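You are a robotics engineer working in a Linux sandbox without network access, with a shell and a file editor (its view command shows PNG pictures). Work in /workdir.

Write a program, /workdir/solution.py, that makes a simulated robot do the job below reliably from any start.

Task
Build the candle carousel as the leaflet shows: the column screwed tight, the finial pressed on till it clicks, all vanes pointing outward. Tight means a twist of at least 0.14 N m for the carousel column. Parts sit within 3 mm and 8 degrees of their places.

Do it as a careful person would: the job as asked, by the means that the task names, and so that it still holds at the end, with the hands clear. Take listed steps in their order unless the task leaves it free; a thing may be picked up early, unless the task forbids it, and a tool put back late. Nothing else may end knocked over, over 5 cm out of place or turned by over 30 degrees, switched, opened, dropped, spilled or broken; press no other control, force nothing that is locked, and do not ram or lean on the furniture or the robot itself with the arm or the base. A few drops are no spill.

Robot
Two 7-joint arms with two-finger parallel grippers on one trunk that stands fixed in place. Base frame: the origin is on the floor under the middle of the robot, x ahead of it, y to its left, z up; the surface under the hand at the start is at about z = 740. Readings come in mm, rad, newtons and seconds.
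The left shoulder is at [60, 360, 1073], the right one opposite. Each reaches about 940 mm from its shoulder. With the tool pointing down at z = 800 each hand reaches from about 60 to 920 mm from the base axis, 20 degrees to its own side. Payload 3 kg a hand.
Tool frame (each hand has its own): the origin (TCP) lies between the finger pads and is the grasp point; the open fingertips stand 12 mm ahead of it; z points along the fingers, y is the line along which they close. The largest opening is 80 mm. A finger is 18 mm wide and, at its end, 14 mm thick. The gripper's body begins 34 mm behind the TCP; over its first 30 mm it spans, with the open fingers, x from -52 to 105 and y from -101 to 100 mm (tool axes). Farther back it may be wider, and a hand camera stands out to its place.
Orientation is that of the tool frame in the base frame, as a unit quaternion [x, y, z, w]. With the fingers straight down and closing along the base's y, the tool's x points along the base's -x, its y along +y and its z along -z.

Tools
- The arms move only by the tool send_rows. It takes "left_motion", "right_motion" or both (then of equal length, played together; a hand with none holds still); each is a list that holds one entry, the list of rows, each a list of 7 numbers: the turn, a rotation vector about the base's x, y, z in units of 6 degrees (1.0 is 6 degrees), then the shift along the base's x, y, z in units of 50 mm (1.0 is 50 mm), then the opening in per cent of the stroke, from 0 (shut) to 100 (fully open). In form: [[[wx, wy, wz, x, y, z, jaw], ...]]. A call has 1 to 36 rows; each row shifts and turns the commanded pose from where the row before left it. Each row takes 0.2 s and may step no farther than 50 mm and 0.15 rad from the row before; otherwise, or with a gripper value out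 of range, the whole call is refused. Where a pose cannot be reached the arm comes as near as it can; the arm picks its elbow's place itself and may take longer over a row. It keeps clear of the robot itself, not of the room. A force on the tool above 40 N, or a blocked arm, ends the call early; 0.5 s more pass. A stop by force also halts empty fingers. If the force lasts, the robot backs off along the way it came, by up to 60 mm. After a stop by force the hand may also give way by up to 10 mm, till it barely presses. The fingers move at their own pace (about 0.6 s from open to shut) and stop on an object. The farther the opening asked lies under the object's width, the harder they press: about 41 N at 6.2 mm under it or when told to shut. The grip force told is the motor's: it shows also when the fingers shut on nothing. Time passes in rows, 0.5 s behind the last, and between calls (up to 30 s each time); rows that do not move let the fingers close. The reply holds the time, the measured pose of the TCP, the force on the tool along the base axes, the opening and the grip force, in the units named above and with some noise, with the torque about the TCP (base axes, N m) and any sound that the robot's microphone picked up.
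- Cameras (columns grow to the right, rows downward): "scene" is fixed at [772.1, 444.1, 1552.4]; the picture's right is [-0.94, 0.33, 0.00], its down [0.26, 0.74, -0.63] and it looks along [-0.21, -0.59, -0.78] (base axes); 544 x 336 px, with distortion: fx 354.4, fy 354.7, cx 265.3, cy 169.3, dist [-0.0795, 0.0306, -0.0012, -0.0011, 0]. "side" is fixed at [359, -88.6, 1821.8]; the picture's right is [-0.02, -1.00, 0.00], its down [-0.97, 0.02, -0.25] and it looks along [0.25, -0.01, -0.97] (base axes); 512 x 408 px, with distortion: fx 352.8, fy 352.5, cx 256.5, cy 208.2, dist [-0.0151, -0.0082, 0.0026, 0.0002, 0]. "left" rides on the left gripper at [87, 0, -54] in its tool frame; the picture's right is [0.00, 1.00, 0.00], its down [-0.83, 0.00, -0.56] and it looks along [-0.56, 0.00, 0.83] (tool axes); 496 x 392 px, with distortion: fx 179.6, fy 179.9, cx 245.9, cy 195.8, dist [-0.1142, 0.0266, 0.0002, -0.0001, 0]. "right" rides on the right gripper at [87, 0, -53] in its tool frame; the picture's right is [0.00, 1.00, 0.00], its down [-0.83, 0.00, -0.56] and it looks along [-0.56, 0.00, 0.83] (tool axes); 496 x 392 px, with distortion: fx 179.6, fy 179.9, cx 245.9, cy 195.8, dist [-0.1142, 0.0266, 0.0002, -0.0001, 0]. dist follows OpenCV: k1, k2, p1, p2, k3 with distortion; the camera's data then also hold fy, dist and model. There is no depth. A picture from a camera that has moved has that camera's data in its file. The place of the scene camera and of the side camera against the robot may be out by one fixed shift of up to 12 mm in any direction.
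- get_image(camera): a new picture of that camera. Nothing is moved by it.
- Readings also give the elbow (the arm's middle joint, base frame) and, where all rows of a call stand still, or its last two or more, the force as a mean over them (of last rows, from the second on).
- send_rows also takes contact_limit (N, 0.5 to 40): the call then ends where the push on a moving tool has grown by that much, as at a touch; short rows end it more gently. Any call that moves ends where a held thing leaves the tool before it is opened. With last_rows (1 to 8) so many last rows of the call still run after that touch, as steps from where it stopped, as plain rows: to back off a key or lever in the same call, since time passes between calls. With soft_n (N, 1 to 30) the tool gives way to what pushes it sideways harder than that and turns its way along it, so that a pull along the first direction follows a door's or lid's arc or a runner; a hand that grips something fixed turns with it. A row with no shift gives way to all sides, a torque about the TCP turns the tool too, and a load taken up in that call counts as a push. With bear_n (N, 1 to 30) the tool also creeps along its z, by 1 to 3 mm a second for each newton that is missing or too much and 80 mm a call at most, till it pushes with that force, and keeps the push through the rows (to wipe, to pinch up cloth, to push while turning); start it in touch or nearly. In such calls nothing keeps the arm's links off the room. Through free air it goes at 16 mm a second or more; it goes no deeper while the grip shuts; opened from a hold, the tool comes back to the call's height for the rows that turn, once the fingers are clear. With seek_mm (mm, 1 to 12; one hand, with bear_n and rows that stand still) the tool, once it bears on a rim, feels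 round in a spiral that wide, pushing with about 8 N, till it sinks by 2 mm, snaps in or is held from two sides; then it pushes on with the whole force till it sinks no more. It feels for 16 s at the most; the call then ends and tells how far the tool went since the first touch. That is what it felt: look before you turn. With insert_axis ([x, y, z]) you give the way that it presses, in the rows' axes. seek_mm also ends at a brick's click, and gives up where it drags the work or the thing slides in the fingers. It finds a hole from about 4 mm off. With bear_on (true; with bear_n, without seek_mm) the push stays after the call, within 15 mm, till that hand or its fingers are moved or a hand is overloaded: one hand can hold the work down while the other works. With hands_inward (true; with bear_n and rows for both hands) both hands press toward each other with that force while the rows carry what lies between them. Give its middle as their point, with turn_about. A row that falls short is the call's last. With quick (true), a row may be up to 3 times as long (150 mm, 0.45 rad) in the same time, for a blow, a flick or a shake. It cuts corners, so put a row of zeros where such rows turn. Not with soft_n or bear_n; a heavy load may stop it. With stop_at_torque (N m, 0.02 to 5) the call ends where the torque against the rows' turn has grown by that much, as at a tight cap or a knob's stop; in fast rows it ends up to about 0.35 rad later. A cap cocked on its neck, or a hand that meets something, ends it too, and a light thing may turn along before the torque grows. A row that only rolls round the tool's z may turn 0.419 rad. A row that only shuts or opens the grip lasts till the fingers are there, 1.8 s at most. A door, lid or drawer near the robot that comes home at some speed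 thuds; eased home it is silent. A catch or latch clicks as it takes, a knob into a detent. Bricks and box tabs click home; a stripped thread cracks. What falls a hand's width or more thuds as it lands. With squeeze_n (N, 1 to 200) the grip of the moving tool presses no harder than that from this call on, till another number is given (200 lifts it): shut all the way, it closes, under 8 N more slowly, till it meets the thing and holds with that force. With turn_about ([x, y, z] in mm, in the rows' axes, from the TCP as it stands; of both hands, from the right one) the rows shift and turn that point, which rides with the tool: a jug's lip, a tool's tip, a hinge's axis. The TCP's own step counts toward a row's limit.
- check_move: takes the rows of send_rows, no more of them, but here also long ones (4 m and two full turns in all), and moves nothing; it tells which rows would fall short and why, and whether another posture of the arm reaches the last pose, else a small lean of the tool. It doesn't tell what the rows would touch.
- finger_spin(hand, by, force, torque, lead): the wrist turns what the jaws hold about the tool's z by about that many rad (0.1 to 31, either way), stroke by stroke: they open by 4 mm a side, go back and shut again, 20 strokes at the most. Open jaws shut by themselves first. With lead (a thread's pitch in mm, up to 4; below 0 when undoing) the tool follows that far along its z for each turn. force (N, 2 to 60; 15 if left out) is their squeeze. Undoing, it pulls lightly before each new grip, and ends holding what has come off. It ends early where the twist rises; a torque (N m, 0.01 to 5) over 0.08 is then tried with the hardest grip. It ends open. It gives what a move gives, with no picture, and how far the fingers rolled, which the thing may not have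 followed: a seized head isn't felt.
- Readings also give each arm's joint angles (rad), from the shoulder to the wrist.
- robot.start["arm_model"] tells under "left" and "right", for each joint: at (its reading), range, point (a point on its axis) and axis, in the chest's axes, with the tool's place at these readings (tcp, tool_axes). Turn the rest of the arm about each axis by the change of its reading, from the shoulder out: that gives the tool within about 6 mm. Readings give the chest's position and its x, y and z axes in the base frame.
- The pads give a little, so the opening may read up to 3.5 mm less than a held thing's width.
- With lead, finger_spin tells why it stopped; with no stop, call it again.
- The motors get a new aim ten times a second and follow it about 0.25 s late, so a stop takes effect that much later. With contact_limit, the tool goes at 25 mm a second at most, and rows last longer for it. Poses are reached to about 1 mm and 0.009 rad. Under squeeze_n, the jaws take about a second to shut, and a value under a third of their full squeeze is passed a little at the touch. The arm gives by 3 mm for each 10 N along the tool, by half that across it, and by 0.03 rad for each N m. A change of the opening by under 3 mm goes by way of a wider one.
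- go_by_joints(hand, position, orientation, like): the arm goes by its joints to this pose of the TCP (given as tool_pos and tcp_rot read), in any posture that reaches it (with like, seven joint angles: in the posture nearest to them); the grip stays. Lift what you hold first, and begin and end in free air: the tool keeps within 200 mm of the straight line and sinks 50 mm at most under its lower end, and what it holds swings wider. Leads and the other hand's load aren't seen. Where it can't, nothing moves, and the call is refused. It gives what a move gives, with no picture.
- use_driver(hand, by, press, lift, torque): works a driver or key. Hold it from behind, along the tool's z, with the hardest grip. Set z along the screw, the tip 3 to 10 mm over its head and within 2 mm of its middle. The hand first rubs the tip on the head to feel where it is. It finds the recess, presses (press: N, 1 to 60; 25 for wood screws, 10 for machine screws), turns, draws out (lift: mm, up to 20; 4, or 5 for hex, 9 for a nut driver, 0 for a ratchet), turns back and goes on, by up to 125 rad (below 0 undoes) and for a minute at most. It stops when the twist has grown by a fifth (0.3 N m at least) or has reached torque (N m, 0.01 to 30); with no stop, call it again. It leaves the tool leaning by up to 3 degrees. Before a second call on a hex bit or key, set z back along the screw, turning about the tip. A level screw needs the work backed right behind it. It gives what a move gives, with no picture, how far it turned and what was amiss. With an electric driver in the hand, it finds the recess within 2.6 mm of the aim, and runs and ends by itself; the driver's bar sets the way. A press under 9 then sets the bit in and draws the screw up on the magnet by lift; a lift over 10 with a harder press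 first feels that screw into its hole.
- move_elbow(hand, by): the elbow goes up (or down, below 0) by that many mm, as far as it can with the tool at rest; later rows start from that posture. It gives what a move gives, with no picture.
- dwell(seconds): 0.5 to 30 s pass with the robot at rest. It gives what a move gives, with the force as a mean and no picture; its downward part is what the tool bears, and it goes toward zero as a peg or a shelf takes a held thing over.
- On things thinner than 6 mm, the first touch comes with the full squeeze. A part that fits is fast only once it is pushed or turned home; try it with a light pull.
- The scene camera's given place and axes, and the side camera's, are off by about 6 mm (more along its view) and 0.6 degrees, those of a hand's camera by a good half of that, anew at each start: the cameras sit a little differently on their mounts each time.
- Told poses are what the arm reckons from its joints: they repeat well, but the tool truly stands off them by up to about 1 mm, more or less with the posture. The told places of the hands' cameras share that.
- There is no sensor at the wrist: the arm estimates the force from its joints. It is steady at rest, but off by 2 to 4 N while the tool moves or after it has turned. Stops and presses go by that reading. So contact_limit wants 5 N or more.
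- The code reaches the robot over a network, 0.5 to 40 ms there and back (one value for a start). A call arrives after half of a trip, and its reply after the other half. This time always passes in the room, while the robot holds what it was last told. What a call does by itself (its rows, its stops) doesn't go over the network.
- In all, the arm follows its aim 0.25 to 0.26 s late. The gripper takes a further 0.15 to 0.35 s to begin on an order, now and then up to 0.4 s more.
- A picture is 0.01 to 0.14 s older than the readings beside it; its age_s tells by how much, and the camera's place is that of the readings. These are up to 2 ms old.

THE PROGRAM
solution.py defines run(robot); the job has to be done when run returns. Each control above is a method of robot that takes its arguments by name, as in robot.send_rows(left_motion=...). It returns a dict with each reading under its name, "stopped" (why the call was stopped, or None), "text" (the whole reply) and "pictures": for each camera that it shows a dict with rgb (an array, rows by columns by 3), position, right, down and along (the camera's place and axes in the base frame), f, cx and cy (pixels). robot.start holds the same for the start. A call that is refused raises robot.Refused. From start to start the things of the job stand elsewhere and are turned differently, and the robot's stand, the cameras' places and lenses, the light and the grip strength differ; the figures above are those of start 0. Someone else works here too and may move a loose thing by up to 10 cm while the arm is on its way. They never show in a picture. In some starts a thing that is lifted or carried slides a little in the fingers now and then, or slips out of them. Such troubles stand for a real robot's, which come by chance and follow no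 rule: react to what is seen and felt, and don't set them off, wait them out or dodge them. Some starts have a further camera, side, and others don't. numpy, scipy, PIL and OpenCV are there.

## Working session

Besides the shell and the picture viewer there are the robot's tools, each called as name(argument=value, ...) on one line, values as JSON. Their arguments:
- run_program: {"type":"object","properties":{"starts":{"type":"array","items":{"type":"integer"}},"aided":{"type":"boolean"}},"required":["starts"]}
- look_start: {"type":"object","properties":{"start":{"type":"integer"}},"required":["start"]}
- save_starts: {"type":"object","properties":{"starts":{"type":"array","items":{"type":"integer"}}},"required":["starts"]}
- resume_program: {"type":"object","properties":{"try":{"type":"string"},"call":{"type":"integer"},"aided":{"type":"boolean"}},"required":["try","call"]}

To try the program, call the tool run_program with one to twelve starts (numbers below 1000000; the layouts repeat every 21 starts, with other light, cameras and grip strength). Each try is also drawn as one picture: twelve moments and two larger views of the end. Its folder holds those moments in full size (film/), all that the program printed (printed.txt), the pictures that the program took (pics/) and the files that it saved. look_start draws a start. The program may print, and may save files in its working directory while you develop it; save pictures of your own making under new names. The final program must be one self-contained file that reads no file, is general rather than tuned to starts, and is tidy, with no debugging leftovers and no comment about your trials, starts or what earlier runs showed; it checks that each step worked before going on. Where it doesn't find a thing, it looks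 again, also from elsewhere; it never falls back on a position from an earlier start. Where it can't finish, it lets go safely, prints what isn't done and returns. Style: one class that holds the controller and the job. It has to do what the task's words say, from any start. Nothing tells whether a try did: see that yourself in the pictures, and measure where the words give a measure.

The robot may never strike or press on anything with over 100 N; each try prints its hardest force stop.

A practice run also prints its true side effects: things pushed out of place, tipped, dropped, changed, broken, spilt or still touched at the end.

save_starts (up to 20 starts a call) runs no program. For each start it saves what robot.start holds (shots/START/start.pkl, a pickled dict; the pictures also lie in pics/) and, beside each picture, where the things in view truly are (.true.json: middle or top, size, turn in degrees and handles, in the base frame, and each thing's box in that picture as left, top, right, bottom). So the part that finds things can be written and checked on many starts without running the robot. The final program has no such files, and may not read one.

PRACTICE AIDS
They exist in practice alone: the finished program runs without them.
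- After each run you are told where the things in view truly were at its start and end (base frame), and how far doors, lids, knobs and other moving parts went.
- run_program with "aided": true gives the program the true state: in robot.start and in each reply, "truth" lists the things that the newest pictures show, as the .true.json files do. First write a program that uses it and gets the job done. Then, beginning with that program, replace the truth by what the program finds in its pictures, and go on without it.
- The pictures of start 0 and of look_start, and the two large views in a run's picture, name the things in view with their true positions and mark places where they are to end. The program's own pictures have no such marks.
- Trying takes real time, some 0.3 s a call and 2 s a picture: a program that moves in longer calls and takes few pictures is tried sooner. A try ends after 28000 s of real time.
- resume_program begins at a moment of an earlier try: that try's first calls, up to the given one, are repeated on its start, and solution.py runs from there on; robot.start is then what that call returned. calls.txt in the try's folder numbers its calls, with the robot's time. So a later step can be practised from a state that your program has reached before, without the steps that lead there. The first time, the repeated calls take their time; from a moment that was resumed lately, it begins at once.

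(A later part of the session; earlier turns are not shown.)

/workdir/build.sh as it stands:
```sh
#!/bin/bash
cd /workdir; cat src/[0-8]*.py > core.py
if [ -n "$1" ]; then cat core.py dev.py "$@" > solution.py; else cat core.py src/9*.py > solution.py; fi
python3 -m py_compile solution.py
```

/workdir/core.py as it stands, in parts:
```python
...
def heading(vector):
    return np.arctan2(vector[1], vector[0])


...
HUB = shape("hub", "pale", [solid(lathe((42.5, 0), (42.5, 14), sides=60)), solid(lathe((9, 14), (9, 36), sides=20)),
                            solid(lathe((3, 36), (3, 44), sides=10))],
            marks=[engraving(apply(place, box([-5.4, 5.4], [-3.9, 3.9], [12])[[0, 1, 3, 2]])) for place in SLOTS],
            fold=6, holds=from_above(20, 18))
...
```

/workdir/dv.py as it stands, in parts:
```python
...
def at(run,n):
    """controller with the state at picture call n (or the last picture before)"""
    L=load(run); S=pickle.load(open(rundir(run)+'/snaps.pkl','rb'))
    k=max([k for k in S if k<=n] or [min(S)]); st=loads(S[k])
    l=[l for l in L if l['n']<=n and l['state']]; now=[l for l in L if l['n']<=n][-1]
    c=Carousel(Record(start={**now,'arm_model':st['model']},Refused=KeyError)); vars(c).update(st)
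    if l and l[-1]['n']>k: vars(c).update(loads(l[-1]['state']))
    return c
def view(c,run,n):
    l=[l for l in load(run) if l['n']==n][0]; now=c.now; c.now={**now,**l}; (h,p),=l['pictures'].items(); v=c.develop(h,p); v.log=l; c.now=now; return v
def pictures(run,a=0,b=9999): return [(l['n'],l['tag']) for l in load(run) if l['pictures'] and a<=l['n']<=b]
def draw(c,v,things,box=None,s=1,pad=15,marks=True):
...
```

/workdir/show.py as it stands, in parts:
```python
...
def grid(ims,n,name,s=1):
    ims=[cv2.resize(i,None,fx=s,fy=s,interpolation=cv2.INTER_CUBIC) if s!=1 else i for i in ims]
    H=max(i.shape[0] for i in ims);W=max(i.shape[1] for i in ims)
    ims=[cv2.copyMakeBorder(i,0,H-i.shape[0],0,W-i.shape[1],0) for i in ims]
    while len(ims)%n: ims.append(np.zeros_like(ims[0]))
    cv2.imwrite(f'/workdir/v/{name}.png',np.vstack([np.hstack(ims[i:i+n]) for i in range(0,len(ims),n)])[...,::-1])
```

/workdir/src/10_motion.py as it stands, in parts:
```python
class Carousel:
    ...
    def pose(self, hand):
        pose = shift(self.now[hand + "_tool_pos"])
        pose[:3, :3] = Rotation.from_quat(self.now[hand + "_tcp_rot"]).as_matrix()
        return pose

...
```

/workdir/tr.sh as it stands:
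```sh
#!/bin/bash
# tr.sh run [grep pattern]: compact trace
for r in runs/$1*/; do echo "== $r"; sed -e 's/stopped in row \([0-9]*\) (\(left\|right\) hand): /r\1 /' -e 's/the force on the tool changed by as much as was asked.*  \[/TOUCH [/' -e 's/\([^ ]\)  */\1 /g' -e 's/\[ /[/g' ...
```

```bash
cd /workdir && cat dev2.py dv.py show.py lib_truth.py; ls runs | tail -8; ls -la --time-style=full-iso runs/020_start9 | head -20; nproc; free -g
```

```text
import pickle, time, traceback, io, base64, zlib
np.set_printoptions(precision=1, suppress=True, linewidth=200)
KINDS = {k.name: k for k in (BASE, HOLDER, TEALIGHT, COLUMN, HUB, FINIAL, VANE, RACK, LEAFLET)}
NAMES={'base':'carousel base','holder':'tealight holder','tealight':'tall tealight','hub':'vane hub','column':'carousel column','finial':'red finial','vane':'blue vane'}
CENTRE={'base':(0,0,18),'holder':(0,0,6.5),'tealight':(0,0,9.5),'hub':(0,0,22),'column':(0,0,70.5),'finial':(0,0,18.5),'vane':(30.5,0,20)}
class _P(pickle.Pickler):
    def persistent_id(s, o): return o.name if isinstance(o, Record) and hasattr(o, 'solids') and hasattr(o, 'name') else None
class _U(pickle.Unpickler):
    def persistent_load(s, n): return KINDS[n]
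def dumps(o): b = io.BytesIO(); _P(b).dump(o); return b.getvalue()
def loads(b): return _U(io.BytesIO(b)).load()
STATE = ('aim','jaw','camera','held','things','places','clutter','table','base','tight','model','roomy')
RESUME = None
class Dev(Carousel):
    def __init__(s, robot):
        s.log=[]; s.n=0; s.depth=0; s.out=open('trace.txt','w'); s.t0=time.time(); s.snaps={}; s.stack=[]
        if RESUME:
            s.n, blob = RESUME; st = loads(zlib.decompress(base64.b64decode(blob))); robot.start['arm_model'] = st['model']
        super().__init__(robot)
        if RESUME: vars(s).update(st)
    def say(s,*a): print('%4d %4.0f '%(s.n,s.now['clock'])+' '*s.depth+' '.join(map(str,a)),file=s.out,flush=True)
    def snap(s): return dumps({k:getattr(s,k) for k in STATE if hasattr(s,k)})
    def call(s, control, **a):
        r=super().call(control, **a); s.n+=1
        pics={c:{**p,'rgb':np.uint8(p['rgb'])} for c,p in r['pictures'].items()} if control=='get_image' else {}
        s.log.append({**{k:v for k,v in r.items() if k!='text'},'n':s.n,'tag':'/'.join(s.stack) if pics else None,'control':control,'args':a,'pictures':pics,
                      'state':dumps({k:getattr(s,k) for k in STATE if k not in('clutter','table','model') and hasattr(s,k)}) if pics else None})
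        if r['stopped'] or r.get('heard'):
            h=a.get('hand') or ('left' if 'left_motion' in a else 'right')
            s.say('!',control,(r['stopped'] or '')[:90],r.get('heard') or '',s.pose(h)[:3,3],'F',r[h+'_ft_force'])
        return r
    def terr(s,t):
        C=[x for x in s.now.get('truth',[]) if x['name']==NAMES.get(t.kind.name)]
        if not C: return ''
        p=apply(t.pose,CENTRE[t.kind.name]); x=min(C,key=lambda x:norm(p-x['centre']))
        return 'err %s tilt %.0f/%s'%(p-x['centre'],np.degrees(np.arccos(np.clip(t.pose[2,2],-1,1))),x.get('tilt'))
    def glimpse(s,t,views,slack):
        b=apply(t.pose,t.kind.middle); r=super().glimpse(t,views,slack)
        s.say('locate' if r else 'MISSED',t.kind.name,len(views),'%.2f/%.2f'%(s.judge(t,views).score,s.judge(t,views[-1:]).score),'moved',apply(t.pose,t.kind.middle)-b,s.terr(t)); return r
    def roll(s,h,angle,*a,**k):
        z=s.pose(h)[2,3]; r=super().roll(h,angle,*a,**k)
        if angle>0: s.say('rolled %.1f z %.1f %+.1f'%(angle,s.pose(h)[2,3],s.pose(h)[2,3]-z),'F',s.now[h+'_ft_force'][2],'tz %.2f'%s.twist(h),[(x['centre'][2],x['yaw']) for x in s.now.get('truth',[]) if 'carousel' in x['name']])
        return r
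    def look(s,h): s.last=super().look(h); return s.last
    def check_hold(s,h):
        t=s.held[h]
        try: super().check_hold(h)
        finally:
            view=s.last
            o=inverse(t.grasp.pose)@t.hold
            s.say('hold',h,'%.2f'%s.judge(t,[view]).score,'op',s.opening(h),'off',o[:3,3],np.degrees(difference(np.eye(4),o)[1]),s.terr(t))
    def calibrate(s,*a):
        if not RESUME: super().calibrate(*a)
    def list_places(s):
        if not RESUME: super().list_places()
    def make_room(s):
        if not RESUME: super().make_room()
    def save(s): pickle.dump(s.log,open('log.pkl','wb')); pickle.dump(s.snaps,open('snaps.pkl','wb'))
def _brief(x):
    if isinstance(x,str): return x
    if isinstance(x,Record) and hasattr(x,'grasp') and hasattr(x,'tool'): return '%s%s'%(x.grasp.family[:5],'%.1f'%x.total)
    if isinstance(x,Record) and hasattr(x,'kind'): return x.kind.name+(str(apply(x.pose,x.kind.middle).round().astype(int)) if hasattr(x,'pose') else '')
    return ''
def _trace(name):
    inner=getattr(Dev,name)
    def f(s,*a,**k):
        if name=='mount': s.snaps[s.n]=s.snap(); s.save()
        s.say(name,*map(_brief,a)); s.depth+=1; s.stack.append(name)
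        try:
            if name=='mount' and STOP(s,a[0]): raise KeyboardInterrupt
            r=inner(s,*a,**k)
            if name=='survey': s.say(*['%s %.2f%s'%(_brief(t),t.score,'T'*getattr(t,'tumbled',0)) for t in s.things if t.score<.7 or t.kind is VANE])
            if name=='search': s.say('->',_brief(a[0]),r and len(r),'T'*a[0].tumbled,'%.2f'%a[0].score,s.terr(a[0]))
            return r
        except RuntimeError as e:
            if not hasattr(e,'told'): e.told=1; s.say('SETBACK',e)
            raise
        finally: s.depth-=1; s.stack.pop()
    setattr(Dev,name,f)
for _n in 'survey make_room mount search find_carousel take put_down set_aside pass_on insert screw tighten index_hub confirm recover'.split(): _trace(_n)
_settle=Dev.settle
def _s(s,h,goal,*a):
    _settle(s,h,goal,*a); s.say('settled',difference(s.pose(h),goal)[0])
Dev.settle=_s
_line=Dev.line
def _l(s,h,goal,*a,**k):
    r=_line(s,h,goal,*a,**k)
    if 'contact_limit' in k and s.stack[-1:]==['insert'] and a and a[0]<20: s.say('pressed',r,'short',difference(goal,s.pose(h))[0],'z %.1f'%s.held[h].pose[2,3],'F',s.now[h+'_ft_force'])
    return r
Dev.line=_l
def STOP(s,place): return False
def run(robot):
    s=Dev(robot)
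    try: s.build()
    except KeyboardInterrupt: print('stopped as planned')
    except Exception: print(traceback.format_exc()[-1200:])
    s.say('end, wall %.0f'%(time.time()-s.t0)); s.snaps[s.n]=s.snap(); s.save()
"""dev viewer: state-restoring access to logged pictures"""
import sys,importlib
exec(open('/workdir/core.py').read()+open('/workdir/dev2.py').read().split('class Dev')[0])
import glob
from show import grid
from lib_truth import truth,start
np.set_printoptions(precision=2, suppress=True, linewidth=170)
def rundir(run): return sorted(glob.glob(f'/workdir/runs/{run}*/log.pkl'),key=len)[0][:-8]
_L={}
def load(run):
    if run not in _L:
        _L[run]=pickle.load(open(rundir(run)+'/log.pkl','rb')); now={}
        for i,l in enumerate(_L[run]): now=_L[run][i]={**now,**l}
    return _L[run]
def at(run,n):
    """controller with the state at picture call n (or the last picture before)"""
    L=load(run); S=pickle.load(open(rundir(run)+'/snaps.pkl','rb'))
    k=max([k for k in S if k<=n] or [min(S)]); st=loads(S[k])
    l=[l for l in L if l['n']<=n and l['state']]; now=[l for l in L if l['n']<=n][-1]
    c=Carousel(Record(start={**now,'arm_model':st['model']},Refused=KeyError)); vars(c).update(st)
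    if l and l[-1]['n']>k: vars(c).update(loads(l[-1]['state']))
    return c
def view(c,run,n):
    l=[l for l in load(run) if l['n']==n][0]; now=c.now; c.now={**now,**l}; (h,p),=l['pictures'].items(); v=c.develop(h,p); v.log=l; c.now=now; return v
def pictures(run,a=0,b=9999): return [(l['n'],l['tag']) for l in load(run) if l['pictures'] and a<=l['n']<=b]
def draw(c,v,things,box=None,s=1,pad=15,marks=True):
    E=[c.edges(t,v) for t in things]; uv=np.vstack([e.pixels for e in E]+[np.zeros((0,2))]); ol=np.concatenate([e.outline for e in E]+[np.zeros(0,bool)])
    if box is None: box=[0,0,496,392]
    elif isinstance(box,int):
        m=np.clip(project(v,apply(things[0].pose,things[0].kind.middle)),box,[496-box,392-box]).astype(int); box=[*(m-box),*(m+box)]
    im=cv2.resize(np.uint8(v.rgb*255)[box[1]:box[3],box[0]:box[2]],None,fx=s,fy=s,interpolation=cv2.INTER_CUBIC)
    if marks:
      for p,o in zip((uv-box[:2]+.5)*s-.5,ol): cv2.circle(im,tuple(np.round(p*16).astype(int).tolist()),9 if s<2 else 13,(0,255,0) if o else (255,0,255),-1,cv2.LINE_AA,4)
    return im
def near(c,kind,p): return min([t for t in c.things if t.kind is kind],key=lambda t:norm(t.pose[:2,3]-p[:2]))
def err(t,T):
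    p=apply(t.pose,CENTRE[t.kind.name]); C=[x for x in T if x['name']==NAMES.get(t.kind.name)]
    if not C: return p,None
    x=min(C,key=lambda x:norm(p-x['centre'])); return p-x['centre'],x
import sys,pickle,cv2,numpy as np,glob
def pics(run,tag=None):
    L=pickle.load(open(sorted(glob.glob(f'/workdir/runs/{run}*/log.pkl'),key=len)[0],'rb'))
    return [(l,c,p) for l in L for c,p in l.get('pictures',{}).items() if (l['tag'] is not None and (tag is None or l['tag']==tag))]
def grid(ims,n,name,s=1):
    ims=[cv2.resize(i,None,fx=s,fy=s,interpolation=cv2.INTER_CUBIC) if s!=1 else i for i in ims]
    H=max(i.shape[0] for i in ims);W=max(i.shape[1] for i in ims)
    ims=[cv2.copyMakeBorder(i,0,H-i.shape[0],0,W-i.shape[1],0) for i in ims]
    while len(ims)%n: ims.append(np.zeros_like(ims[0]))
    cv2.imwrite(f'/workdir/v/{name}.png',np.vstack([np.hstack(ims[i:i+n]) for i in range(0,len(ims),n)])[...,::-1])
import json,glob,pickle,numpy as np
def truth(s):
    out={}
    for f in glob.glob(f'/workdir/shots/{s}/pics/*.true.json'):
        for t in json.load(open(f))['things']:
            out[(t['name'],tuple(t.get('centre',t.get('top'))))]=t
    return [out[k] for k in sorted(out)]
def start(s): return pickle.load(open(f'/workdir/shots/{s}/start.pkl','rb'))
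018_start0
018_start8
019_start3
019_start9
020_start10
020_start14
020_start3
020_start9
total 161612
drwxr-xr-x  4 agent agent      4096 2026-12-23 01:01:41.877470568 +0000 .
drwxr-xr-x 38 agent agent      4096 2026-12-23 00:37:25.673409148 +0000 ..
-rw-r--r--  1 agent agent     19522 1970-01-01 00:00:00.000000000 +0000 calls.txt
drwxr-xr-x  2 agent agent      4096 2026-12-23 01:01:41.553470554 +0000 film
-rw-r--r--  1 agent agent   1457381 1970-01-01 00:00:00.000000000 +0000 film.png
-rw-r--r--  1 agent agent 158017174 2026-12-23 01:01:08.797469173 +0000 log.pkl
drwxr-xr-x  2 agent agent     20480 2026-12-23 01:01:00.480906074 +0000 pics
-rw-r--r--  1 agent agent       278 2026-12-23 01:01:08.677469168 +0000 printed.txt
-rw-r--r--  1 agent agent   5820437 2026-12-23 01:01:08.840230793 +0000 snaps.pkl
-rw-r--r--  1 agent agent     92749 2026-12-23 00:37:25.076961229 +0000 solution.py
-rw-r--r--  1 agent agent     30660 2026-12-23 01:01:08.677469168 +0000 trace.txt
2
               total        used        free      shared  buff/cache   available
Mem:               3           0           3           0           0           3
Swap:              0           0           0
```

```bash
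cd /workdir && ./tr.sh 020_start9 'mount|SETBACK|MISSED|!|put_down|search|->|recover|index|pass_on' 150 | tail -75
```

```text
== runs/020_start9/
  25 50 put_down right
  40 82 put_down right
  54 108 put_down right
  61 117 mount holder
  89 144 mount holder
 119 177 mount holder
 148 209 mount tealight
 172 233 mount tealight
 198 258 mount tealight
 224 283 mount column
 263 329 ! send_rows r11 the torque grew by the amount asked; the commanded pose is [588.6 -151.5 880.7] F [-3.0, 0.7, 2.2]
 274 342 ! send_rows r13 the torque grew by the amount asked; the commanded pose is [589.4 -150.8 879.8] F [-1.3, 1.4, 1.3]
 283 353 ! send_rows r10 the torque grew by the amount asked; the commanded pose is [588.9 -150.8 879.6] F [-2.0, 1.6, 4.4]
 291 365 ! send_rows r16 the torque grew by the amount asked; the commanded pose is [588.8 -151. 878.6] F [-1.2, 4.1, 4.9]
 302 378 ! send_rows r15 the torque grew by the amount asked; the commanded pose is [589.4 -151. 877.6] F [-1.7, 1.5, 3.3]
 375 438 mount hub
 402 469 mount finial
 425 501 ! send_rows snap [588.9 -150.5 935.5] F [0.5, -0.6, 12.8]
 432 506 mount vane
 432 506 search vane[381 59 750]
 436 511 -> vane[380 59 751] 2 0.93 err [0.4 0.4 -0.3] tilt 90/90
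 436 511 search vane[380 171 753]
 442 523 -> vane[379 170 751] 2 0.85 err [-0.2 -0.8 -0.3] tilt 90/90
 442 523 search vane[381 -40 750]
 447 538 -> vane[381 -42 751] 2 0.88 err [-0.2 -0.1 -0.3] tilt 90/90
 455 548 pass_on right blade
 467 561 MISSED vane 4 0.54/0.12 moved [0. 0. 0.] err [-0.5 -0.6 5.7] tilt 89/89
 467 561 SETBACK the vane isn't where it was
 467 561 recover
 470 564 put_down right
 475 574 mount vane
 475 574 search vane[490 130 754]
 481 585 -> vane[491 126 751] 2 0.93 err [0.1 -1. -0.3] tilt 90/90
 491 600 pass_on right blade
 506 618 pass_on left top
 536 653 index_hub right vane
 543 660 mount vane
 552 674 pass_on right blade
 569 700 pass_on left top
 598 732 index_hub right vane
 605 740 mount vane
 614 752 pass_on right blade
 629 770 pass_on left top
 659 804 index_hub right vane
 666 811 mount vane
 675 825 pass_on right blade
 692 854 pass_on left top
 721 887 index_hub right vane
 728 894 mount vane
 736 907 pass_on right blade
 751 927 pass_on left top
 782 962 index_hub right vane
 789 970 mount vane
 798 984 pass_on right blade
 815 1008 pass_on left top
 844 1042 index_hub right vane
 849 1046 MISSED vane 2 0.04/0.04 moved [0. 0. 0.] err [-5.5 -9.5 1.8] tilt 1/4
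 849 1046 SETBACK the vane doesn't sit in its place
 849 1046 recover
 851 1049 mount vane
 851 1049 search vane[532 -123 903]
 857 1061 -> vane[537 -113 901] 3 T 0.93 err [0.2 0.3 0.1] tilt 4/4
 870 1084 put_down right
 870 1084 SETBACK there is no place to put the vane down
 870 1084 recover
 871 1085 put_down right
 871 1085 SETBACK there is no place to put the vane down
 871 1085 recover
 872 1087 put_down right
 872 1087 SETBACK there is no place to put the vane down
 872 1087 recover
 873 1088 put_down right
 873 1088 SETBACK there is no place to put the vane down
```

View /workdir/runs/020_start10/film.png

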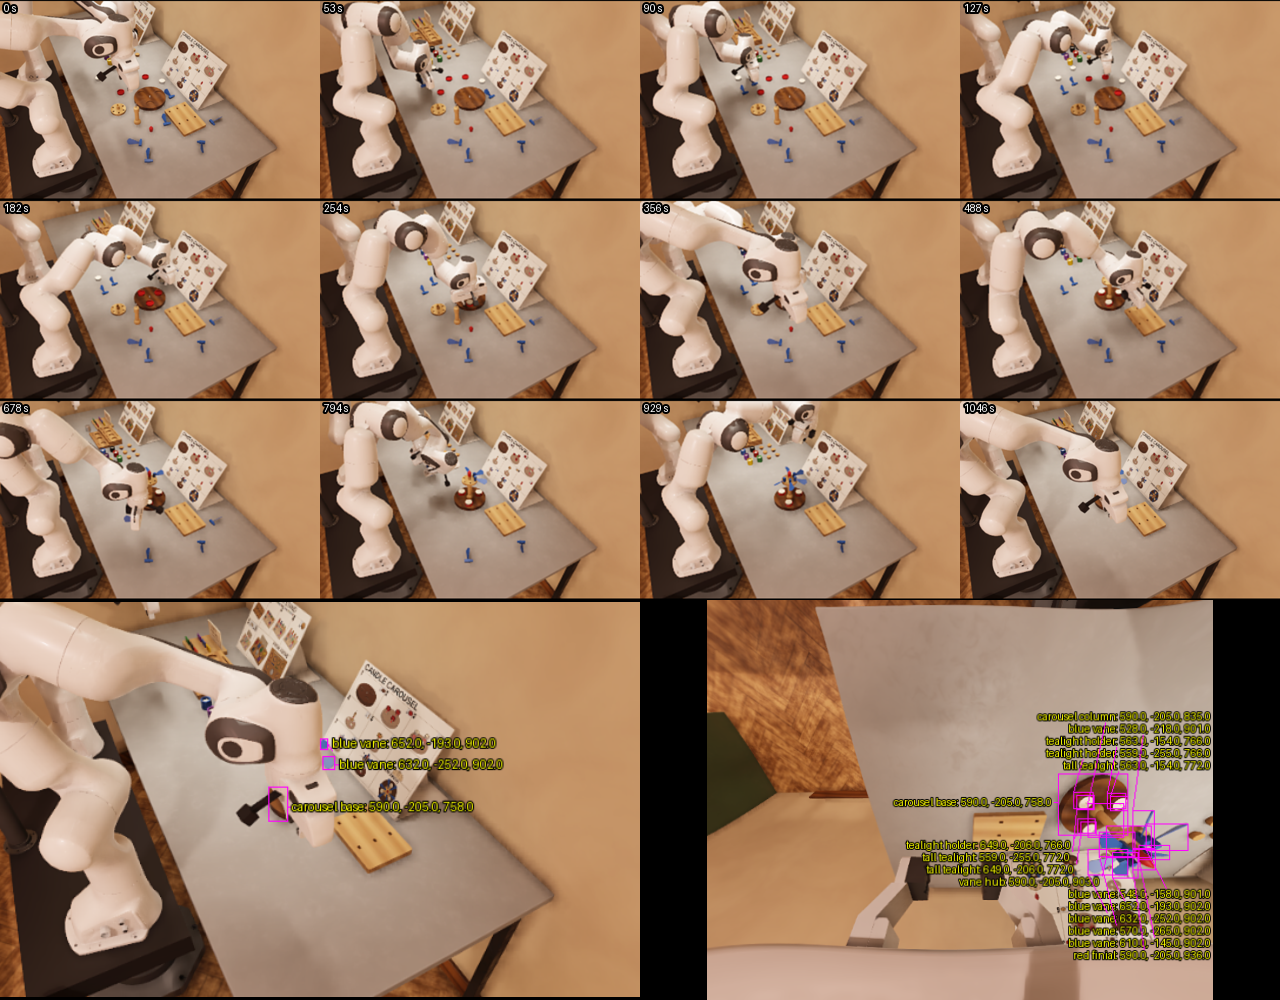

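```bash
cd /workdir && ./tr.sh 020_start9 . 150 | sed -n '/^ 751 /,/^ 857 /p' | cut -c1-150
```

```text
 751 927 pass_on left top
 753 930 hold left 0.82 op 1.6 off [0.1 0.1 0.9] [0.1 0.2 0. ] err [-0.2 -0.4 0.5] tilt 45/45
 753 930 take right vane[450 120 833] ('top', 0.0, 1, 0, 0)1.1
 760 935 locate vane 3 0.82/0.92 moved [0.5 1.4 -1.2] err [0.3 1. -0.6] tilt 44/45
 763 939 locate vane 4 0.79/0.71 moved [-0.2 -0.3 0.3] err [0.1 0.6 -0.3] tilt 44/45
 767 946 insert right vane
 775 955 hold right 0.61 op 11.2 off [-0. -0.1 1.1] [0. 0.2 -0.1] err [0.9 -0.3 0.1] tilt 2/3
 775 955 locate hub 3 0.80/0.79 moved [0.2 0.2 -0.1] err [0.9 -0.3 0.3] tilt 1/2
 780 960 settled [-0.1 -0.1 0.1]
 781 962 pressed True short [-0.5 0.3 5. ] z 884.5 F [-0.7, -1.1, 2.3]
 782 962 hold right 0.01 op 11.2 off [-0. -0.1 1.1] [0. 0.2 -0.1] err [-0.2 0.7 3.2] tilt 1/1
 782 962 index_hub right vane
 786 969 confirm right vane
 789 970 locate hub 2 0.88/0.87 moved [-0.2 0.2 0.3] err [0.3 -0.4 0.6] tilt 1/1
 789 970 locate vane 2 0.95/0.94 moved [0.1 0.1 -0.7] err [0. -0.2 1.2] tilt 2/2
 789 970 mount vane
 789 970 take right vane[628 -552 751] ('ends', 0, 1, 0, 0)1.3
 793 977 locate vane 1 0.81/0.81 moved [0.3 0.3 -0.1] err [0. -0.5 -0.5] tilt 89/90
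 796 980 locate vane 2 0.82/0.83 moved [-0.1 0.1 -0.1] err [-0.1 -0.3 -0.6] tilt 90/90
 798 984 pass_on right blade
 802 994 hold right 0.79 op 39.1 off [-0.1 -0. 0.6] [0. -0.1 -0. ] err [1. -0.2 -0.3] tilt 90/90
 802 994 take left vane[452 114 840] ('blade', 0.0, -1, 0, 0)1.3
 809 1000 locate vane 3 0.79/0.75 moved [-0.7 -1.1 0.8] err [0.2 -1.4 0.4] tilt 90/90
 812 1003 locate vane 4 0.77/0.73 moved [-0.1 0.5 0.2] err [0.2 -0.9 0.5] tilt 90/90
 815 1008 pass_on left top
 817 1011 hold left 0.83 op 1.6 off [-0.9 0.1 0.3] [-0. 0.3 0. ] err [-0.4 -1.3 0.7] tilt 45/45
 817 1011 take right vane[450 120 834] ('top', 0.0, 1, 0, 0)1.1
 824 1016 locate vane 3 0.84/0.89 moved [1.1 1.7 -1.2] err [0.9 1.3 -0.2] tilt 44/45
 827 1020 locate vane 4 0.81/0.73 moved [-0.1 -0.1 0.1] err [0.8 1.2 -0.1] tilt 44/45
 831 1026 insert right vane
 839 1036 hold right 0.62 op 11.2 off [-0.3 -0.1 0.1] [0. 1.8 -0.1] err [0.6 0.4 0.6] tilt 3/2
 839 1036 locate hub 3 0.78/0.76 moved [0.3 0. -0.1] err [0.6 -0.4 0.5] tilt 1/1
 842 1040 settled [0.4 0.1 0.2]
 843 1042 pressed True short [0.7 0.8 3. ] z 882.4 F [-0.5, 1.6, 1.2]
 844 1042 hold right 0.04 op 11.2 off [-0.3 -0.1 0.1] [0. 1.8 -0.1] err [0.7 0.2 0.9] tilt 1/1
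 844 1042 index_hub right vane
 846 1045 confirm right vane
 849 1046 locate hub 2 0.67/0.73 moved [-0.6 0.1 -0.2] err [-0. -0.3 0.3] tilt 1/1
 849 1046 MISSED vane 2 0.04/0.04 moved [0. 0. 0.] err [-5.5 -9.5 1.8] tilt 1/4
 849 1046 SETBACK the vane doesn't sit in its place
 849 1046 recover
 851 1049 mount vane
 851 1049 search vane[532 -123 903]
 857 1061 -> vane[537 -113 901] 3 T 0.93 err [0.2 0.3 0.1] tilt 4/4
```

```bash
cd /workdir && ./tr.sh 020_start10 'mount|SETBACK|MISSED|put_down|search|->|recover|index' 150 | tail -42; ./tr.sh 020_start10 . 150 | tail -32
```

```text
  39 75 put_down right
  47 93 MISSED vane 1 0.01/0.01 moved [0. 0. 0.] err [208.3 55.4 -0.3] tilt 90/90
  47 93 SETBACK the vane isn't where it was
  47 93 recover
  49 96 mount holder
  76 124 mount holder
 101 148 mount holder
 126 174 mount tealight
 152 200 mount tealight
 181 229 MISSED holder 2 0.48/0.31 moved [0. 0. 0.] err [0.3 -0.2 0.1] tilt 1/0
 181 229 mount tealight
 206 256 MISSED holder 2 0.54/0.38 moved [0. 0. 0.] err [0.4 0. 0.2] tilt 1/0
 206 256 mount column
 241 305 ! send_rows r13 the torque grew by the amount asked; the commanded pose is [588.2 -205.9 880. ] F [1.4, 0.2, 0.7]
 252 320 ! send_rows r15 the torque grew by the amount asked; the commanded pose is [588.7 -205.7 878.8] F [3.3, 1.8, 1.8]
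 340 402 mount hub
 363 430 mount finial
 395 464 mount vane
 395 464 search vane[380 0 750]
 399 470 -> vane[378 -1 751] 2 0.92 err [0.3 0.4 -0.4] tilt 90/90
 399 470 search vane[460 50 752]
 403 476 -> vane[458 50 751] 2 0.90 err [0.4 -0.1 -0.4] tilt 90/90
 403 476 search vane[591 -390 751]
 415 500 -> vane[591 -390 751] None 0.00 err [208.3 55.4 -0.3] tilt 90/90
 472 574 index_hub right vane
 479 581 mount vane
 535 650 index_hub right vane
 542 657 mount vane
 599 733 index_hub right vane
 606 740 mount vane
 661 821 index_hub right vane
 668 828 mount vane
 724 903 index_hub right vane
 731 911 mount vane
 747 932 search vane[656 -627 751]
 751 939 -> vane[656 -627 751] 2 0.89 err [0.4 -1.2 -0.3] tilt 90/90
 806 1020 index_hub right vane
 811 1024 SETBACK the vane doesn't sit in its place
 811 1024 recover
 814 1027 mount vane
 814 1027 search vane[548 -159 902]
 820 1038 -> vane[548 -158 901] 3 T 0.85 err [0.1 -0.3 -0. ] tilt 4/4
 747 932 vane[570 -265 902] 0.92 vane[652 -194 903] 0.87 vane[529 -218 903] 0.90 vane[611 -147 904] 0.76 vane[631 -253 902] 0.80 leaflet[887 -202 873]
 747 932 search vane[656 -627 751]
 751 939 -> vane[656 -627 751] 2 0.89 err [0.4 -1.2 -0.3] tilt 90/90
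 751 939 take right vane[656 -627 751] ('ends', 0, 1, 0, 0)2.1
 754 948 locate vane 1 0.90/0.90 moved [0.5 0.6 -0. ] err [0.9 -0.6 -0.4] tilt 90/90
 757 951 locate vane 2 0.85/0.77 moved [-0.1 -0. -0.1] err [0.8 -0.6 -0.4] tilt 90/90
 759 955 pass_on right blade
 763 969 hold right 0.71 op 39.3 off [-0. -0. 0.1] [0. -0.3 -0.1] err [0.3 -0.1 -0. ] tilt 90/90
 763 969 take left vane[382 4 839] ('blade', 0.0, -1, 0, 0)1.3
 770 976 locate vane 3 0.83/0.82 moved [-0.5 1. 0.4] err [-0.4 0.8 0.3] tilt 90/90
 773 979 locate vane 4 0.80/0.73 moved [0.1 -0.2 -0.3] err [-0.3 0.5 0.1] tilt 90/90
 776 984 pass_on left top
 778 987 hold left 0.88 op 1.5 off [0.5 0. -3.2] [-0.1 0. 0. ] err [0.6 -0.5 -2.6] tilt 45/45
 778 987 take right vane[452 58 831] ('top', 0.0, 1, 0, 0)1.1
 785 992 locate vane 3 0.77/0.85 moved [-0.8 1.2 1.3] err [-0.2 0.7 -1.2] tilt 44/45
 788 996 locate vane 4 0.74/0.67 moved [-0.1 0. 0.1] err [-0.3 0.7 -1.2] tilt 44/45
 792 1003 insert right vane
 800 1012 hold right 0.35 op 11.2 off [0.6 -0. 1.1] [-0. -0.4 -0. ] err [-0.2 -0.1 -0.8] tilt 1/3
 800 1012 locate hub 3 0.71/0.70 moved [0.2 -0.1 -0.1] err [0.5 -0.8 0.4] tilt 1/1
 804 1017 settled [-0.1 -0.1 0.3]
 805 1020 pressed True short [0.4 -0.1 3.4] z 882.8 F [-0.6, -0.3, 1.0]
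 806 1020 hold right 0.00 op 11.2 off [0.6 -0. 1.1] [0. -0.4 -0. ] err [0.1 -0.6 -0.8] tilt 1/2
 806 1020 index_hub right vane
 808 1023 confirm right vane
 811 1024 locate hub 2 0.68/0.67 moved [-0.3 0.4 -0.2] err [0.2 -0.4 0.2] tilt 0/0
 811 1024 locate vane 2 0.79/0.83 moved [-4.3 -3.3 -0.6] err [0.2 -0.8 1.4] tilt 4/4
 811 1024 SETBACK the vane doesn't sit in its place
 811 1024 recover
 814 1027 mount vane
 814 1027 search vane[548 -159 902]
 820 1038 -> vane[548 -158 901] 3 T 0.85 err [0.1 -0.3 -0. ] tilt 4/4
 821 1046 end, wall 1380
```

```bash
cd /workdir && ./tr.sh 020_start3 'mount|SETBACK|MISSED|put_down|search|->|recover|index|find_|set_aside' 150 | cut -c1-140| tail -62
```

```text
== runs/020_start3/
  16 20 set_aside vane[600 38 751]
  25 59 put_down left
  30 67 search vane[676 -350 751]
  35 78 -> vane[836 -419 751] 2 0.84 err [-1. 0.4 -0.3] tilt 90/90
  35 78 mount holder
  39 88 MISSED holder 1 0.00/0.00 moved [0. 0. 0.] err [-13.3 -59.2 0.5] tilt 0/0
  39 88 SETBACK the holder isn't where it was
  39 88 recover
  41 90 mount holder
  41 90 search holder[697 26 746]
  46 100 -> holder[717 120 746] 2 0.97 err [-0.3 -0.5 0.5] tilt 0/0
  73 132 mount holder
 101 165 mount holder
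 129 195 mount tealight
 154 222 MISSED holder 2 0.55/0.37 moved [0. 0. 0.] err [0.3 -0.4 -0.2] tilt 1/0
 154 222 mount tealight
 184 255 mount tealight
 213 282 MISSED holder 2 0.49/0.33 moved [0. 0. 0.] err [-0. 0.1 -0.2] tilt 0/0
 213 282 mount column
 353 427 mount hub
 382 456 mount finial
 413 493 mount vane
 413 493 search vane[510 130 750]
 418 501 -> vane[509 130 751] 2 0.90 err [0.4 0.2 -0.3] tilt 90/90
 418 501 search vane[669 -301 765]
 423 510 -> vane[696 -328 765] 2 0.87 err [0. -0.1 0. ] tilt 0/2
 448 546 index_hub right vane
 455 554 mount vane
 510 621 index_hub right vane
 517 629 mount vane
 573 707 index_hub right vane
 580 714 mount vane
 584 726 MISSED vane 1 0.03/0.03 moved [0. 0. 0.] err [190.8 -93.5 -14.3] tilt 90/2
 584 726 SETBACK the vane isn't where it was
 584 726 recover
 586 728 mount vane
 586 728 search vane[837 -420 751]
 598 747 -> vane[837 -420 751] None 0.00 err [190.8 -93.5 -14.3] tilt 90/2
 652 820 index_hub right vane
 659 828 mount vane
 767 940 SETBACK the vane doesn't go into its place
 767 940 recover
 768 941 put_down right
 773 950 mount vane
 773 950 search vane[380 50 761]
 777 954 -> vane[361 32 751] 2 0.89 err [-0.1 0.1 -0.3] tilt 90/90
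 832 1020 index_hub right vane
 839 1027 mount vane
 864 1062 SETBACK the right hand has no clear way
 864 1062 recover
 865 1065 put_down right
 871 1078 mount vane
 871 1078 search vane[380 50 758]
 875 1083 -> vane[407 58 751] 2 0.78 err [-0.1 -0.8 -0.3] tilt 90/90
 883 1096 SETBACK go_by_joints was refused: it found no way there; nothing moved
 883 1096 recover
 884 1098 put_down right
 888 1104 mount vane
 888 1104 search vane[380 120 749]
 895 1120 -> vane[381 120 751] 2 0.87 err [0.2 -0.6 -0.4] tilt 90/90
 906 1140 SETBACK go_by_joints was refused: it found no way there; nothing moved
```

```bash
cd /workdir && ./tr.sh 020_start14 'mount|SETBACK|MISSED|put_down|search|->|recover|index|find_|set_aside' 150 | cut -c1-140| tail -62
```

```text
 150 195 mount tealight
 175 220 mount tealight
 201 252 mount column
 362 413 mount hub
 389 443 mount finial
 418 475 mount vane
 418 475 search vane[450 151 751]
 423 486 -> vane[455 151 751] 2 0.85 err [-0.2 0.1 -0.3] tilt 90/90
 423 486 search vane[381 259 750]
 427 491 -> vane[381 259 751] 2 0.91 err [-0.2 0.7 -0.3] tilt 90/90
 483 575 index_hub right vane
 490 583 mount vane
 549 657 index_hub right vane
 556 664 mount vane
 615 741 index_hub right vane
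 622 749 mount vane
 629 760 SETBACK the right hand was stopped: r10 the force on the tool passed its limit at 40 N (the readings are from after the stop); the 
 629 760 recover
 631 763 mount vane
 705 851 index_hub right vane
 712 858 mount vane
 773 943 index_hub right vane
 780 951 mount vane
 808 991 SETBACK the right hand has no clear way
 808 991 recover
 811 996 put_down left
 817 1007 mount vane
 817 1007 search vane[451 120 778]
 822 1016 -> vane[401 103 751] 2 0.84 err [0.3 0.6 -0.2] tilt 90/90
 851 1058 SETBACK the right hand has no clear way
 851 1058 recover
 854 1063 put_down left
 860 1074 mount vane
 860 1074 search vane[451 120 779]
 865 1083 -> vane[395 92 751] 2 0.84 err [-0. 0.5 -0.2] tilt 90/90
 894 1126 SETBACK the right hand has no clear way
 894 1126 recover
 897 1131 put_down left
 903 1142 mount vane
 903 1142 search vane[450 120 778]
 908 1151 -> vane[402 101 751] 2 0.84 err [0.6 -0.1 -0.2] tilt 90/90
 937 1194 SETBACK the right hand has no clear way
 937 1194 recover
 940 1199 put_down left
 946 1210 mount vane
 946 1210 search vane[450 120 778]
 951 1220 -> vane[450 89 778] 2 T 0.94 err [-0.4 0.4 0.7] tilt 90/90
 951 1220 set_aside vane[450 89 778]
 963 1234 put_down left
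 967 1240 search vane[450 120 777]
 971 1245 -> vane[451 120 778] 2 T 0.89 err [-0.3 1.1 0.7] tilt 91/90
 971 1245 set_aside vane[451 120 778]
 983 1261 put_down left
 987 1267 search vane[450 120 777]
 991 1271 -> vane[450 121 778] 2 T 0.89 err [-0.1 0.6 0.6] tilt 91/90
 991 1271 set_aside vane[450 121 778]
1003 1288 put_down left
1007 1294 search vane[450 120 777]
1011 1299 -> vane[450 120 778] 2 T 0.89 err [0.3 0.4 0.8] tilt 90/90
1011 1299 set_aside vane[450 120 778]
1023 1315 put_down left
1027 1321 SETBACK the vane can't be gripped as its place needs
```

```bash
cd /workdir && ./tr.sh 020_start3 . 150 | awk '$1>=693 && $1<=768' | cut -c1-130;  ./tr.sh 020_start3 . 150 | awk '$1>=839 && $1<=906' | cut -c1-130
```

```text
 695 873 locate vane 3 0.82/0.90 moved [-0.6 0.3 -0.4] err [-0.6 1. -0.7] tilt 45/46
 698 876 locate vane 4 0.79/0.70 moved [-0. -0.2 -0. ] err [-0.6 0.9 -0.7] tilt 45/46
 702 883 insert right vane
 710 892 hold right 0.46 op 11.2 off [0.2 0. 1.3] [-0. -0.4 0. ] err [-0.3 0. -0.3] tilt 1/2
 710 892 locate hub 3 0.74/0.61 moved [0.1 -0.1 -0. ] err [-0.6 0.1 -0.3] tilt 2/1
 716 899 settled [-0. 1.6 -0.1]
 717 900 pressed True short [0.6 -1.9 14.9] z 894.0 F [0.4, -1.3, 3.7]
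 718 900 hold right 0.05 op 11.2 off [0.2 0. 1.3] [-0. -0.4 0. ] err [-0.7 0.3 -0.3] tilt 1/2
 720 902 hold right 0.05 op 11.2 off [0.2 0. 1.3] [-0. -0.4 0. ] err [-1. 0.6 -1.2] tilt 2/2
 724 906 settled [0.4 -0.5 0.8]
 725 907 pressed True short [0.5 0.1 15. ] z 894.1 F [0.1, -0.8, 1.5]
 726 907 hold right 0.07 op 11.2 off [0.2 0. 1.3] [-0. -0.4 0. ] err [-0.6 0.3 -0.1] tilt 2/2
 728 909 hold right 0.07 op 11.2 off [0.2 0. 1.3] [-0. -0.4 0. ] err [-0.2 0.5 -1. ] tilt 2/2
 732 912 settled [0.5 0. 0.6]
 733 913 pressed True short [0.1 0.2 14.2] z 893.3 F [-0.5, -0.6, 1.9]
 734 913 hold right 0.07 op 11.2 off [0.2 0. 1.3] [-0. -0.4 0. ] err [-0.6 0.9 -0.9] tilt 2/2
 736 915 hold right 0.07 op 11.2 off [0.2 0. 1.3] [-0. -0.4 0. ] err [-0.8 0.5 -0.5] tilt 2/2
 740 918 settled [0.4 0.6 -0.8]
 741 920 pressed True short [0.4 -0.1 14.7] z 893.8 F [-2.4, -4.4, 0.0]
 742 920 hold right 0.06 op 11.2 off [0.2 0. 1.3] [0. -0.4 0. ] err [-0.5 1. -1.3] tilt 2/2
 744 921 hold right 0.06 op 11.2 off [0.2 0. 1.3] [0. -0.4 0. ] err [-0.7 0.7 -0.6] tilt 2/2
 748 924 settled [-0.2 -0.2 -0. ]
 749 926 pressed True short [1. 0.6 14.7] z 893.8 F [0.3, 1.6, 1.4]
 750 926 hold right 0.04 op 11.2 off [0.2 0. 1.3] [0. -0.4 0. ] err [-0.7 0.7 -0.4] tilt 1/2
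 752 927 hold right 0.04 op 11.2 off [0.2 0. 1.3] [0. -0.4 0. ] err [-0.2 0.7 -1.1] tilt 1/2
 754 929 settled [0.4 -0.1 -0.1]
 755 931 pressed True short [0.3 0.3 15.2] z 894.3 F [-0.4, -0.7, 1.4]
 756 931 hold right 0.05 op 11.2 off [0.2 0. 1.3] [0. -0.4 0. ] err [-0.4 0.8 -0.9] tilt 1/2
 758 932 hold right 0.05 op 11.2 off [0.2 0. 1.3] [0. -0.4 0. ] err [-0.9 -0.2 -0.9] tilt 1/2
 762 935 settled [1.1 0.2 0.7]
 763 937 pressed True short [-0.3 -0.3 14.3] z 893.4 F [-0.5, -0.3, 0.0]
 764 937 hold right 0.06 op 11.2 off [0.2 0. 1.3] [0. -0.4 0. ] err [-0.2 0.4 -0.9] tilt 1/2
 766 938 hold right 0.06 op 11.2 off [0.2 0. 1.3] [0. -0.4 0. ] err [-0.2 0.2 -1. ] tilt 1/2
 767 940 SETBACK the vane doesn't go into its place
 767 940 recover
 768 941 put_down right
 839 1027 locate hub 2 0.78/0.82 moved [0.5 -0.1 0.1] err [-0.4 0.3 -0.2] tilt 2/2
 839 1027 locate vane 2 0.89/0.90 moved [0.1 0.5 -0.6] err [-0.5 0.2 -0.1] tilt 2/3
 839 1027 mount vane
 839 1027 survey
 855 1048 vane[592 -213 901] 0.90 vane[593 -88 903] 0.89 vane[647 -120 901] 0.85 vane[646 -183 900] 0.84 vane[538 -181 903] 0.87 l
 855 1048 take right vane[646 -326 765] ('top', 0.0, 1, 20, 0)2.6
 859 1056 locate vane 1 0.78/0.78 moved [-0. 0.6 -0.1] err [0. 0.3 -0.1] tilt 2/2
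 862 1059 locate vane 2 0.80/0.82 moved [-0. -0. -0.1] err [0. 0.3 -0.2] tilt 2/2
 864 1062 insert right vane
 864 1062 SETBACK the right hand has no clear way
 864 1062 recover
 865 1065 put_down right
 871 1078 mount vane
 871 1078 search vane[380 50 758]
 875 1083 -> vane[407 58 751] 2 0.78 err [-0.1 -0.8 -0.3] tilt 90/90
 875 1083 take right vane[407 58 751] ('ends', 0, 1, 0, 0)2.2
 878 1089 locate vane 1 0.88/0.88 moved [-0.4 0.8 -0.2] err [-0.5 0. -0.5] tilt 90/90
 881 1092 locate vane 2 0.84/0.80 moved [0.2 -0.2 -0.3] err [-0.3 -0.2 -0.8] tilt 90/90
 883 1096 pass_on right blade
 883 1096 SETBACK go_by_joints was refused: it found no way there; nothing moved
 883 1096 recover
 884 1098 put_down right
 888 1104 mount vane
 888 1104 search vane[380 120 749]
 895 1120 -> vane[381 120 751] 2 0.87 err [0.2 -0.6 -0.4] tilt 90/90
 896 1125 take right vane[381 120 751] ('ends', 0, 1, 0, 0)1.3
 901 1133 locate vane 1 0.91/0.91 moved [-1.2 -0. -0.1] err [-1. -0.6 -0.5] tilt 90/90
 904 1137 locate vane 2 0.84/0.76 moved [0.2 0.1 -0.2] err [-0.8 -0.5 -0.7] tilt 90/90
 906 1140 pass_on right blade
 906 1140 SETBACK go_by_joints was refused: it found no way there; nothing moved
 906 1140 end, wall 1482
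```

```bash
cd /workdir && ./tr.sh 020_start14 . 150 | awk '$1>=622 && $1<=660' | cut -c1-130;  ./tr.sh 020_start14 . 150 | awk '$1>=780 && $1<=812' | cut -c1-130; sed -n 620,634p runs/020_start14/calls.txt
```

```text
 622 749 locate hub 2 0.90/0.92 moved [0.1 0.3 0.2] err [0.2 0.3 0.4] tilt 1/1
 622 749 locate vane 2 0.90/0.93 moved [-0.1 0.5 -0.7] err [-0.2 -0.2 0.8] tilt 3/4
 622 749 mount vane
 622 749 take right vane[425 -571 751] ('ends', 0, 1, 0, 0)1.9
 627 757 locate vane 1 0.92/0.92 moved [0.2 -1. -0.1] err [1.1 -0.8 -0.6] tilt 90/90
 629 760 ! send_rows r10 the force on the tool passed its limit at 40 N (the readin [398.8 -556.3 752.9] F [0.0, -1.3, -0.5]
 629 760 SETBACK the right hand was stopped: r10 the force on the tool passed its limit at 40 N (the readings are from after the s
 629 760 recover
 631 763 mount vane
 631 763 take right vane[425 -572 750] ('ends', 0, 1, 10, 0)2.3
 634 766 locate vane 1 0.89/0.89 moved [-0.1 0.6 -0. ] err [1. -0.2 -0.6] tilt 90/90
 637 770 locate vane 2 0.85/0.81 moved [0. -0.3 -0.2] err [1. -0.5 -0.8] tilt 90/90
 639 773 pass_on right blade
 643 785 hold right 0.89 op 39.1 off [0.2 0.1 -0.7] [0.1 -0.1 0. ] err [0.2 1.2 0.3] tilt 90/90
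 643 785 take left vane[502 135 839] ('blade', 0.0, -1, 0, 0)1.1
 650 791 locate vane 3 0.86/0.89 moved [-0.5 -0.1 0.2] err [-0.3 0.8 0.3] tilt 90/90
 653 795 locate vane 4 0.84/0.80 moved [0.2 -0.1 -0.3] err [-0.3 1.6 0.1] tilt 90/90
 656 799 pass_on left top
 660 804 hold left 0.83 op 1.6 off [0.5 -0.1 -0.1] [0. 0. -0.] err [-0.4 0.6 1.2] tilt 45/45
 660 804 take right vane[431 150 834] ('top', 0.0, 1, 0, 0)1.1
 780 951 locate hub 2 0.88/0.92 moved [0.4 0.6 0.1] err [0.4 -0.4 0.4] tilt 1/2
 780 951 locate vane 2 0.83/0.91 moved [0. 0.6 -0.7] err [0.5 -0.1 0.9] tilt 2/3
 780 951 mount vane
 780 951 take right vane[381 259 751] ('ends', 0, 1, 0, 0)2.7
 783 957 locate vane 1 0.95/0.95 moved [1. -0.4 -0. ] err [0.8 0.3 -0.3] tilt 90/90
 786 960 locate vane 2 0.86/0.76 moved [-0. 0.3 0.4] err [0.7 0.5 0.1] tilt 89/90
 788 964 pass_on right blade
 791 970 hold right 0.80 op 39.1 off [-0.3 0. 0.5] [0.1 -0.5 -0. ] err [-0.1 0.7 1.2] tilt 90/90
 791 970 take left vane[522 124 840] ('blade', 0.0, -1, 0, 0)1.2
 798 976 locate vane 3 0.83/0.86 moved [-0.3 0.2 -0.3] err [0.7 0.8 0.6] tilt 90/90
 801 980 locate vane 4 0.83/0.81 moved [0.1 -0.1 -0.2] err [0.8 0.6 0.5] tilt 90/90
 804 984 pass_on left top
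 807 989 hold left 0.86 op 1.6 off [-0.2 -0. -0.5] [-0. -0.3 -0.1] err [0. 0.8 -0.5] tilt 45/45
 807 989 take right vane[450 130 868] ('top', 0.0, 1, 0, 0)1.1
 808 991 SETBACK the right hand has no clear way
 808 991 recover
 811 996 put_down left
620 747.7 s get_image
621 748.7 s send_rows
622 748.7 s get_image
623 750.9 s send_rows
624 752.5 s go_by_joints
625 755.1 s go_by_joints
626 756.7 s go_by_joints
627 756.8 s get_image
628 757.6 s send_rows
629 760.4 s send_rows
630 762.0 s send_rows
631 763.1 s send_rows
632 765.0 s send_rows
633 766.1 s go_by_joints
634 766.1 s get_image
```

```bash
cd /workdir && ./build.sh && cat > /tmp/a.py <<'E'
from dv import *
r='020_start3'
print(pictures(r,700,722))
ims=[]
for n in (705,707,709,718):
    try:
        c=at(r,n); v=view(c,r,n)
    except Exception as e: print(n,e); continue
    hub=[t for t in c.things if t.kind is HUB][0]
    ims.append(draw(c,v,[hub,c.held['right']],box=[148,60,348,260],s=3))
    print(n,'hub yaw',np.degrees(heading(hub.pose[:3,0])),[(x['name'],x['centre'],x['yaw']) for x in v.log['truth'] if 'hub' in x['name'] or 'vane' in x['name']])
    print('held yaw',np.degrees(heading(c.held['right'].pose[:3,0])))
grid(ims,2,'a')
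E
PYTHONPATH=. python3 /tmp/a.py
```

```text
Traceback (most recent call last):
  File "/tmp/a.py", line 1, in <module>
    from dv import *
  File "/workdir/dv.py", line 3, in <module>
    exec(open('/workdir/core.py').read()+open('/workdir/dev2.py').read().split('class Dev')[0])
    ~~~~^^^^^^^^^^^^^^^^^^^^^^^^^^^^^^^^^^^^^^^^^^^^^^^^^^^^^^^^^^^^^^^^^^^^^^^^^^^^^^^^^^^^^^^
  File "<string>", line 8, in <module>
ModuleNotFoundError: No module named 'cv2'
```

```bash
cd /workdir && echo $PYTHONPATH; cp /tmp/a.py a.py; python3 a.py
```

```text
[(705, 'mount/insert'), (707, 'mount/insert'), (709, 'mount/insert'), (710, 'mount/insert'), (718, 'mount/insert'), (720, 'mount/insert')]
705 hub yaw 149.27751813813703 [('vane hub', [593.0, -151.0, 903.0], 29.0), ('blue vane', [646.0, -326.0, 765.0], -91.0), ('blue vane', [592.0, -214.0, 901.0], -91.0), ('blue vane', [647.0, -184.0, 900.0], -31.0), ('blue vane', [539.0, -119.0, 955.0], 149.0), ('blue vane', [648.0, -120.0, 901.0], 29.0), ('blue vane', [594.0, -88.0, 903.0], 89.0)]
held yaw 149.1470688212746
707 hub yaw 149.27751813813703 [('vane hub', [593.0, -151.0, 903.0], 29.0), ('blue vane', [646.0, -326.0, 765.0], -91.0), ('blue vane', [592.0, -214.0, 901.0], -91.0), ('blue vane', [647.0, -184.0, 900.0], -31.0), ('blue vane', [522.0, -149.0, 956.0], 149.0), ('blue vane', [648.0, -120.0, 901.0], 29.0), ('blue vane', [594.0, -88.0, 903.0], 89.0)]
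held yaw 149.14885854664539
709 hub yaw 149.27751813813703 [('vane hub', [593.0, -151.0, 903.0], 29.0), ('blue vane', [646.0, -326.0, 765.0], -91.0), ('blue vane', [592.0, -214.0, 901.0], -91.0), ('blue vane', [647.0, -184.0, 900.0], -31.0), ('blue vane', [557.0, -88.0, 955.0], 149.0), ('blue vane', [648.0, -120.0, 901.0], 29.0), ('blue vane', [594.0, -88.0, 903.0], 89.0)]
held yaw 149.14764205918829
718 hub yaw 149.22895182256553 [('vane hub', [592.0, -151.0, 903.0], 29.0), ('blue vane', [646.0, -326.0, 765.0], -91.0), ('blue vane', [591.0, -214.0, 902.0], -91.0), ('blue vane', [646.0, -183.0, 904.0], -31.0), ('blue vane', [540.0, -121.0, 915.0], 149.0), ('blue vane', [647.0, -120.0, 903.0], 29.0), ('blue vane', [593.0, -88.0, 901.0], 89.0)]
held yaw 149.14885854664539
```

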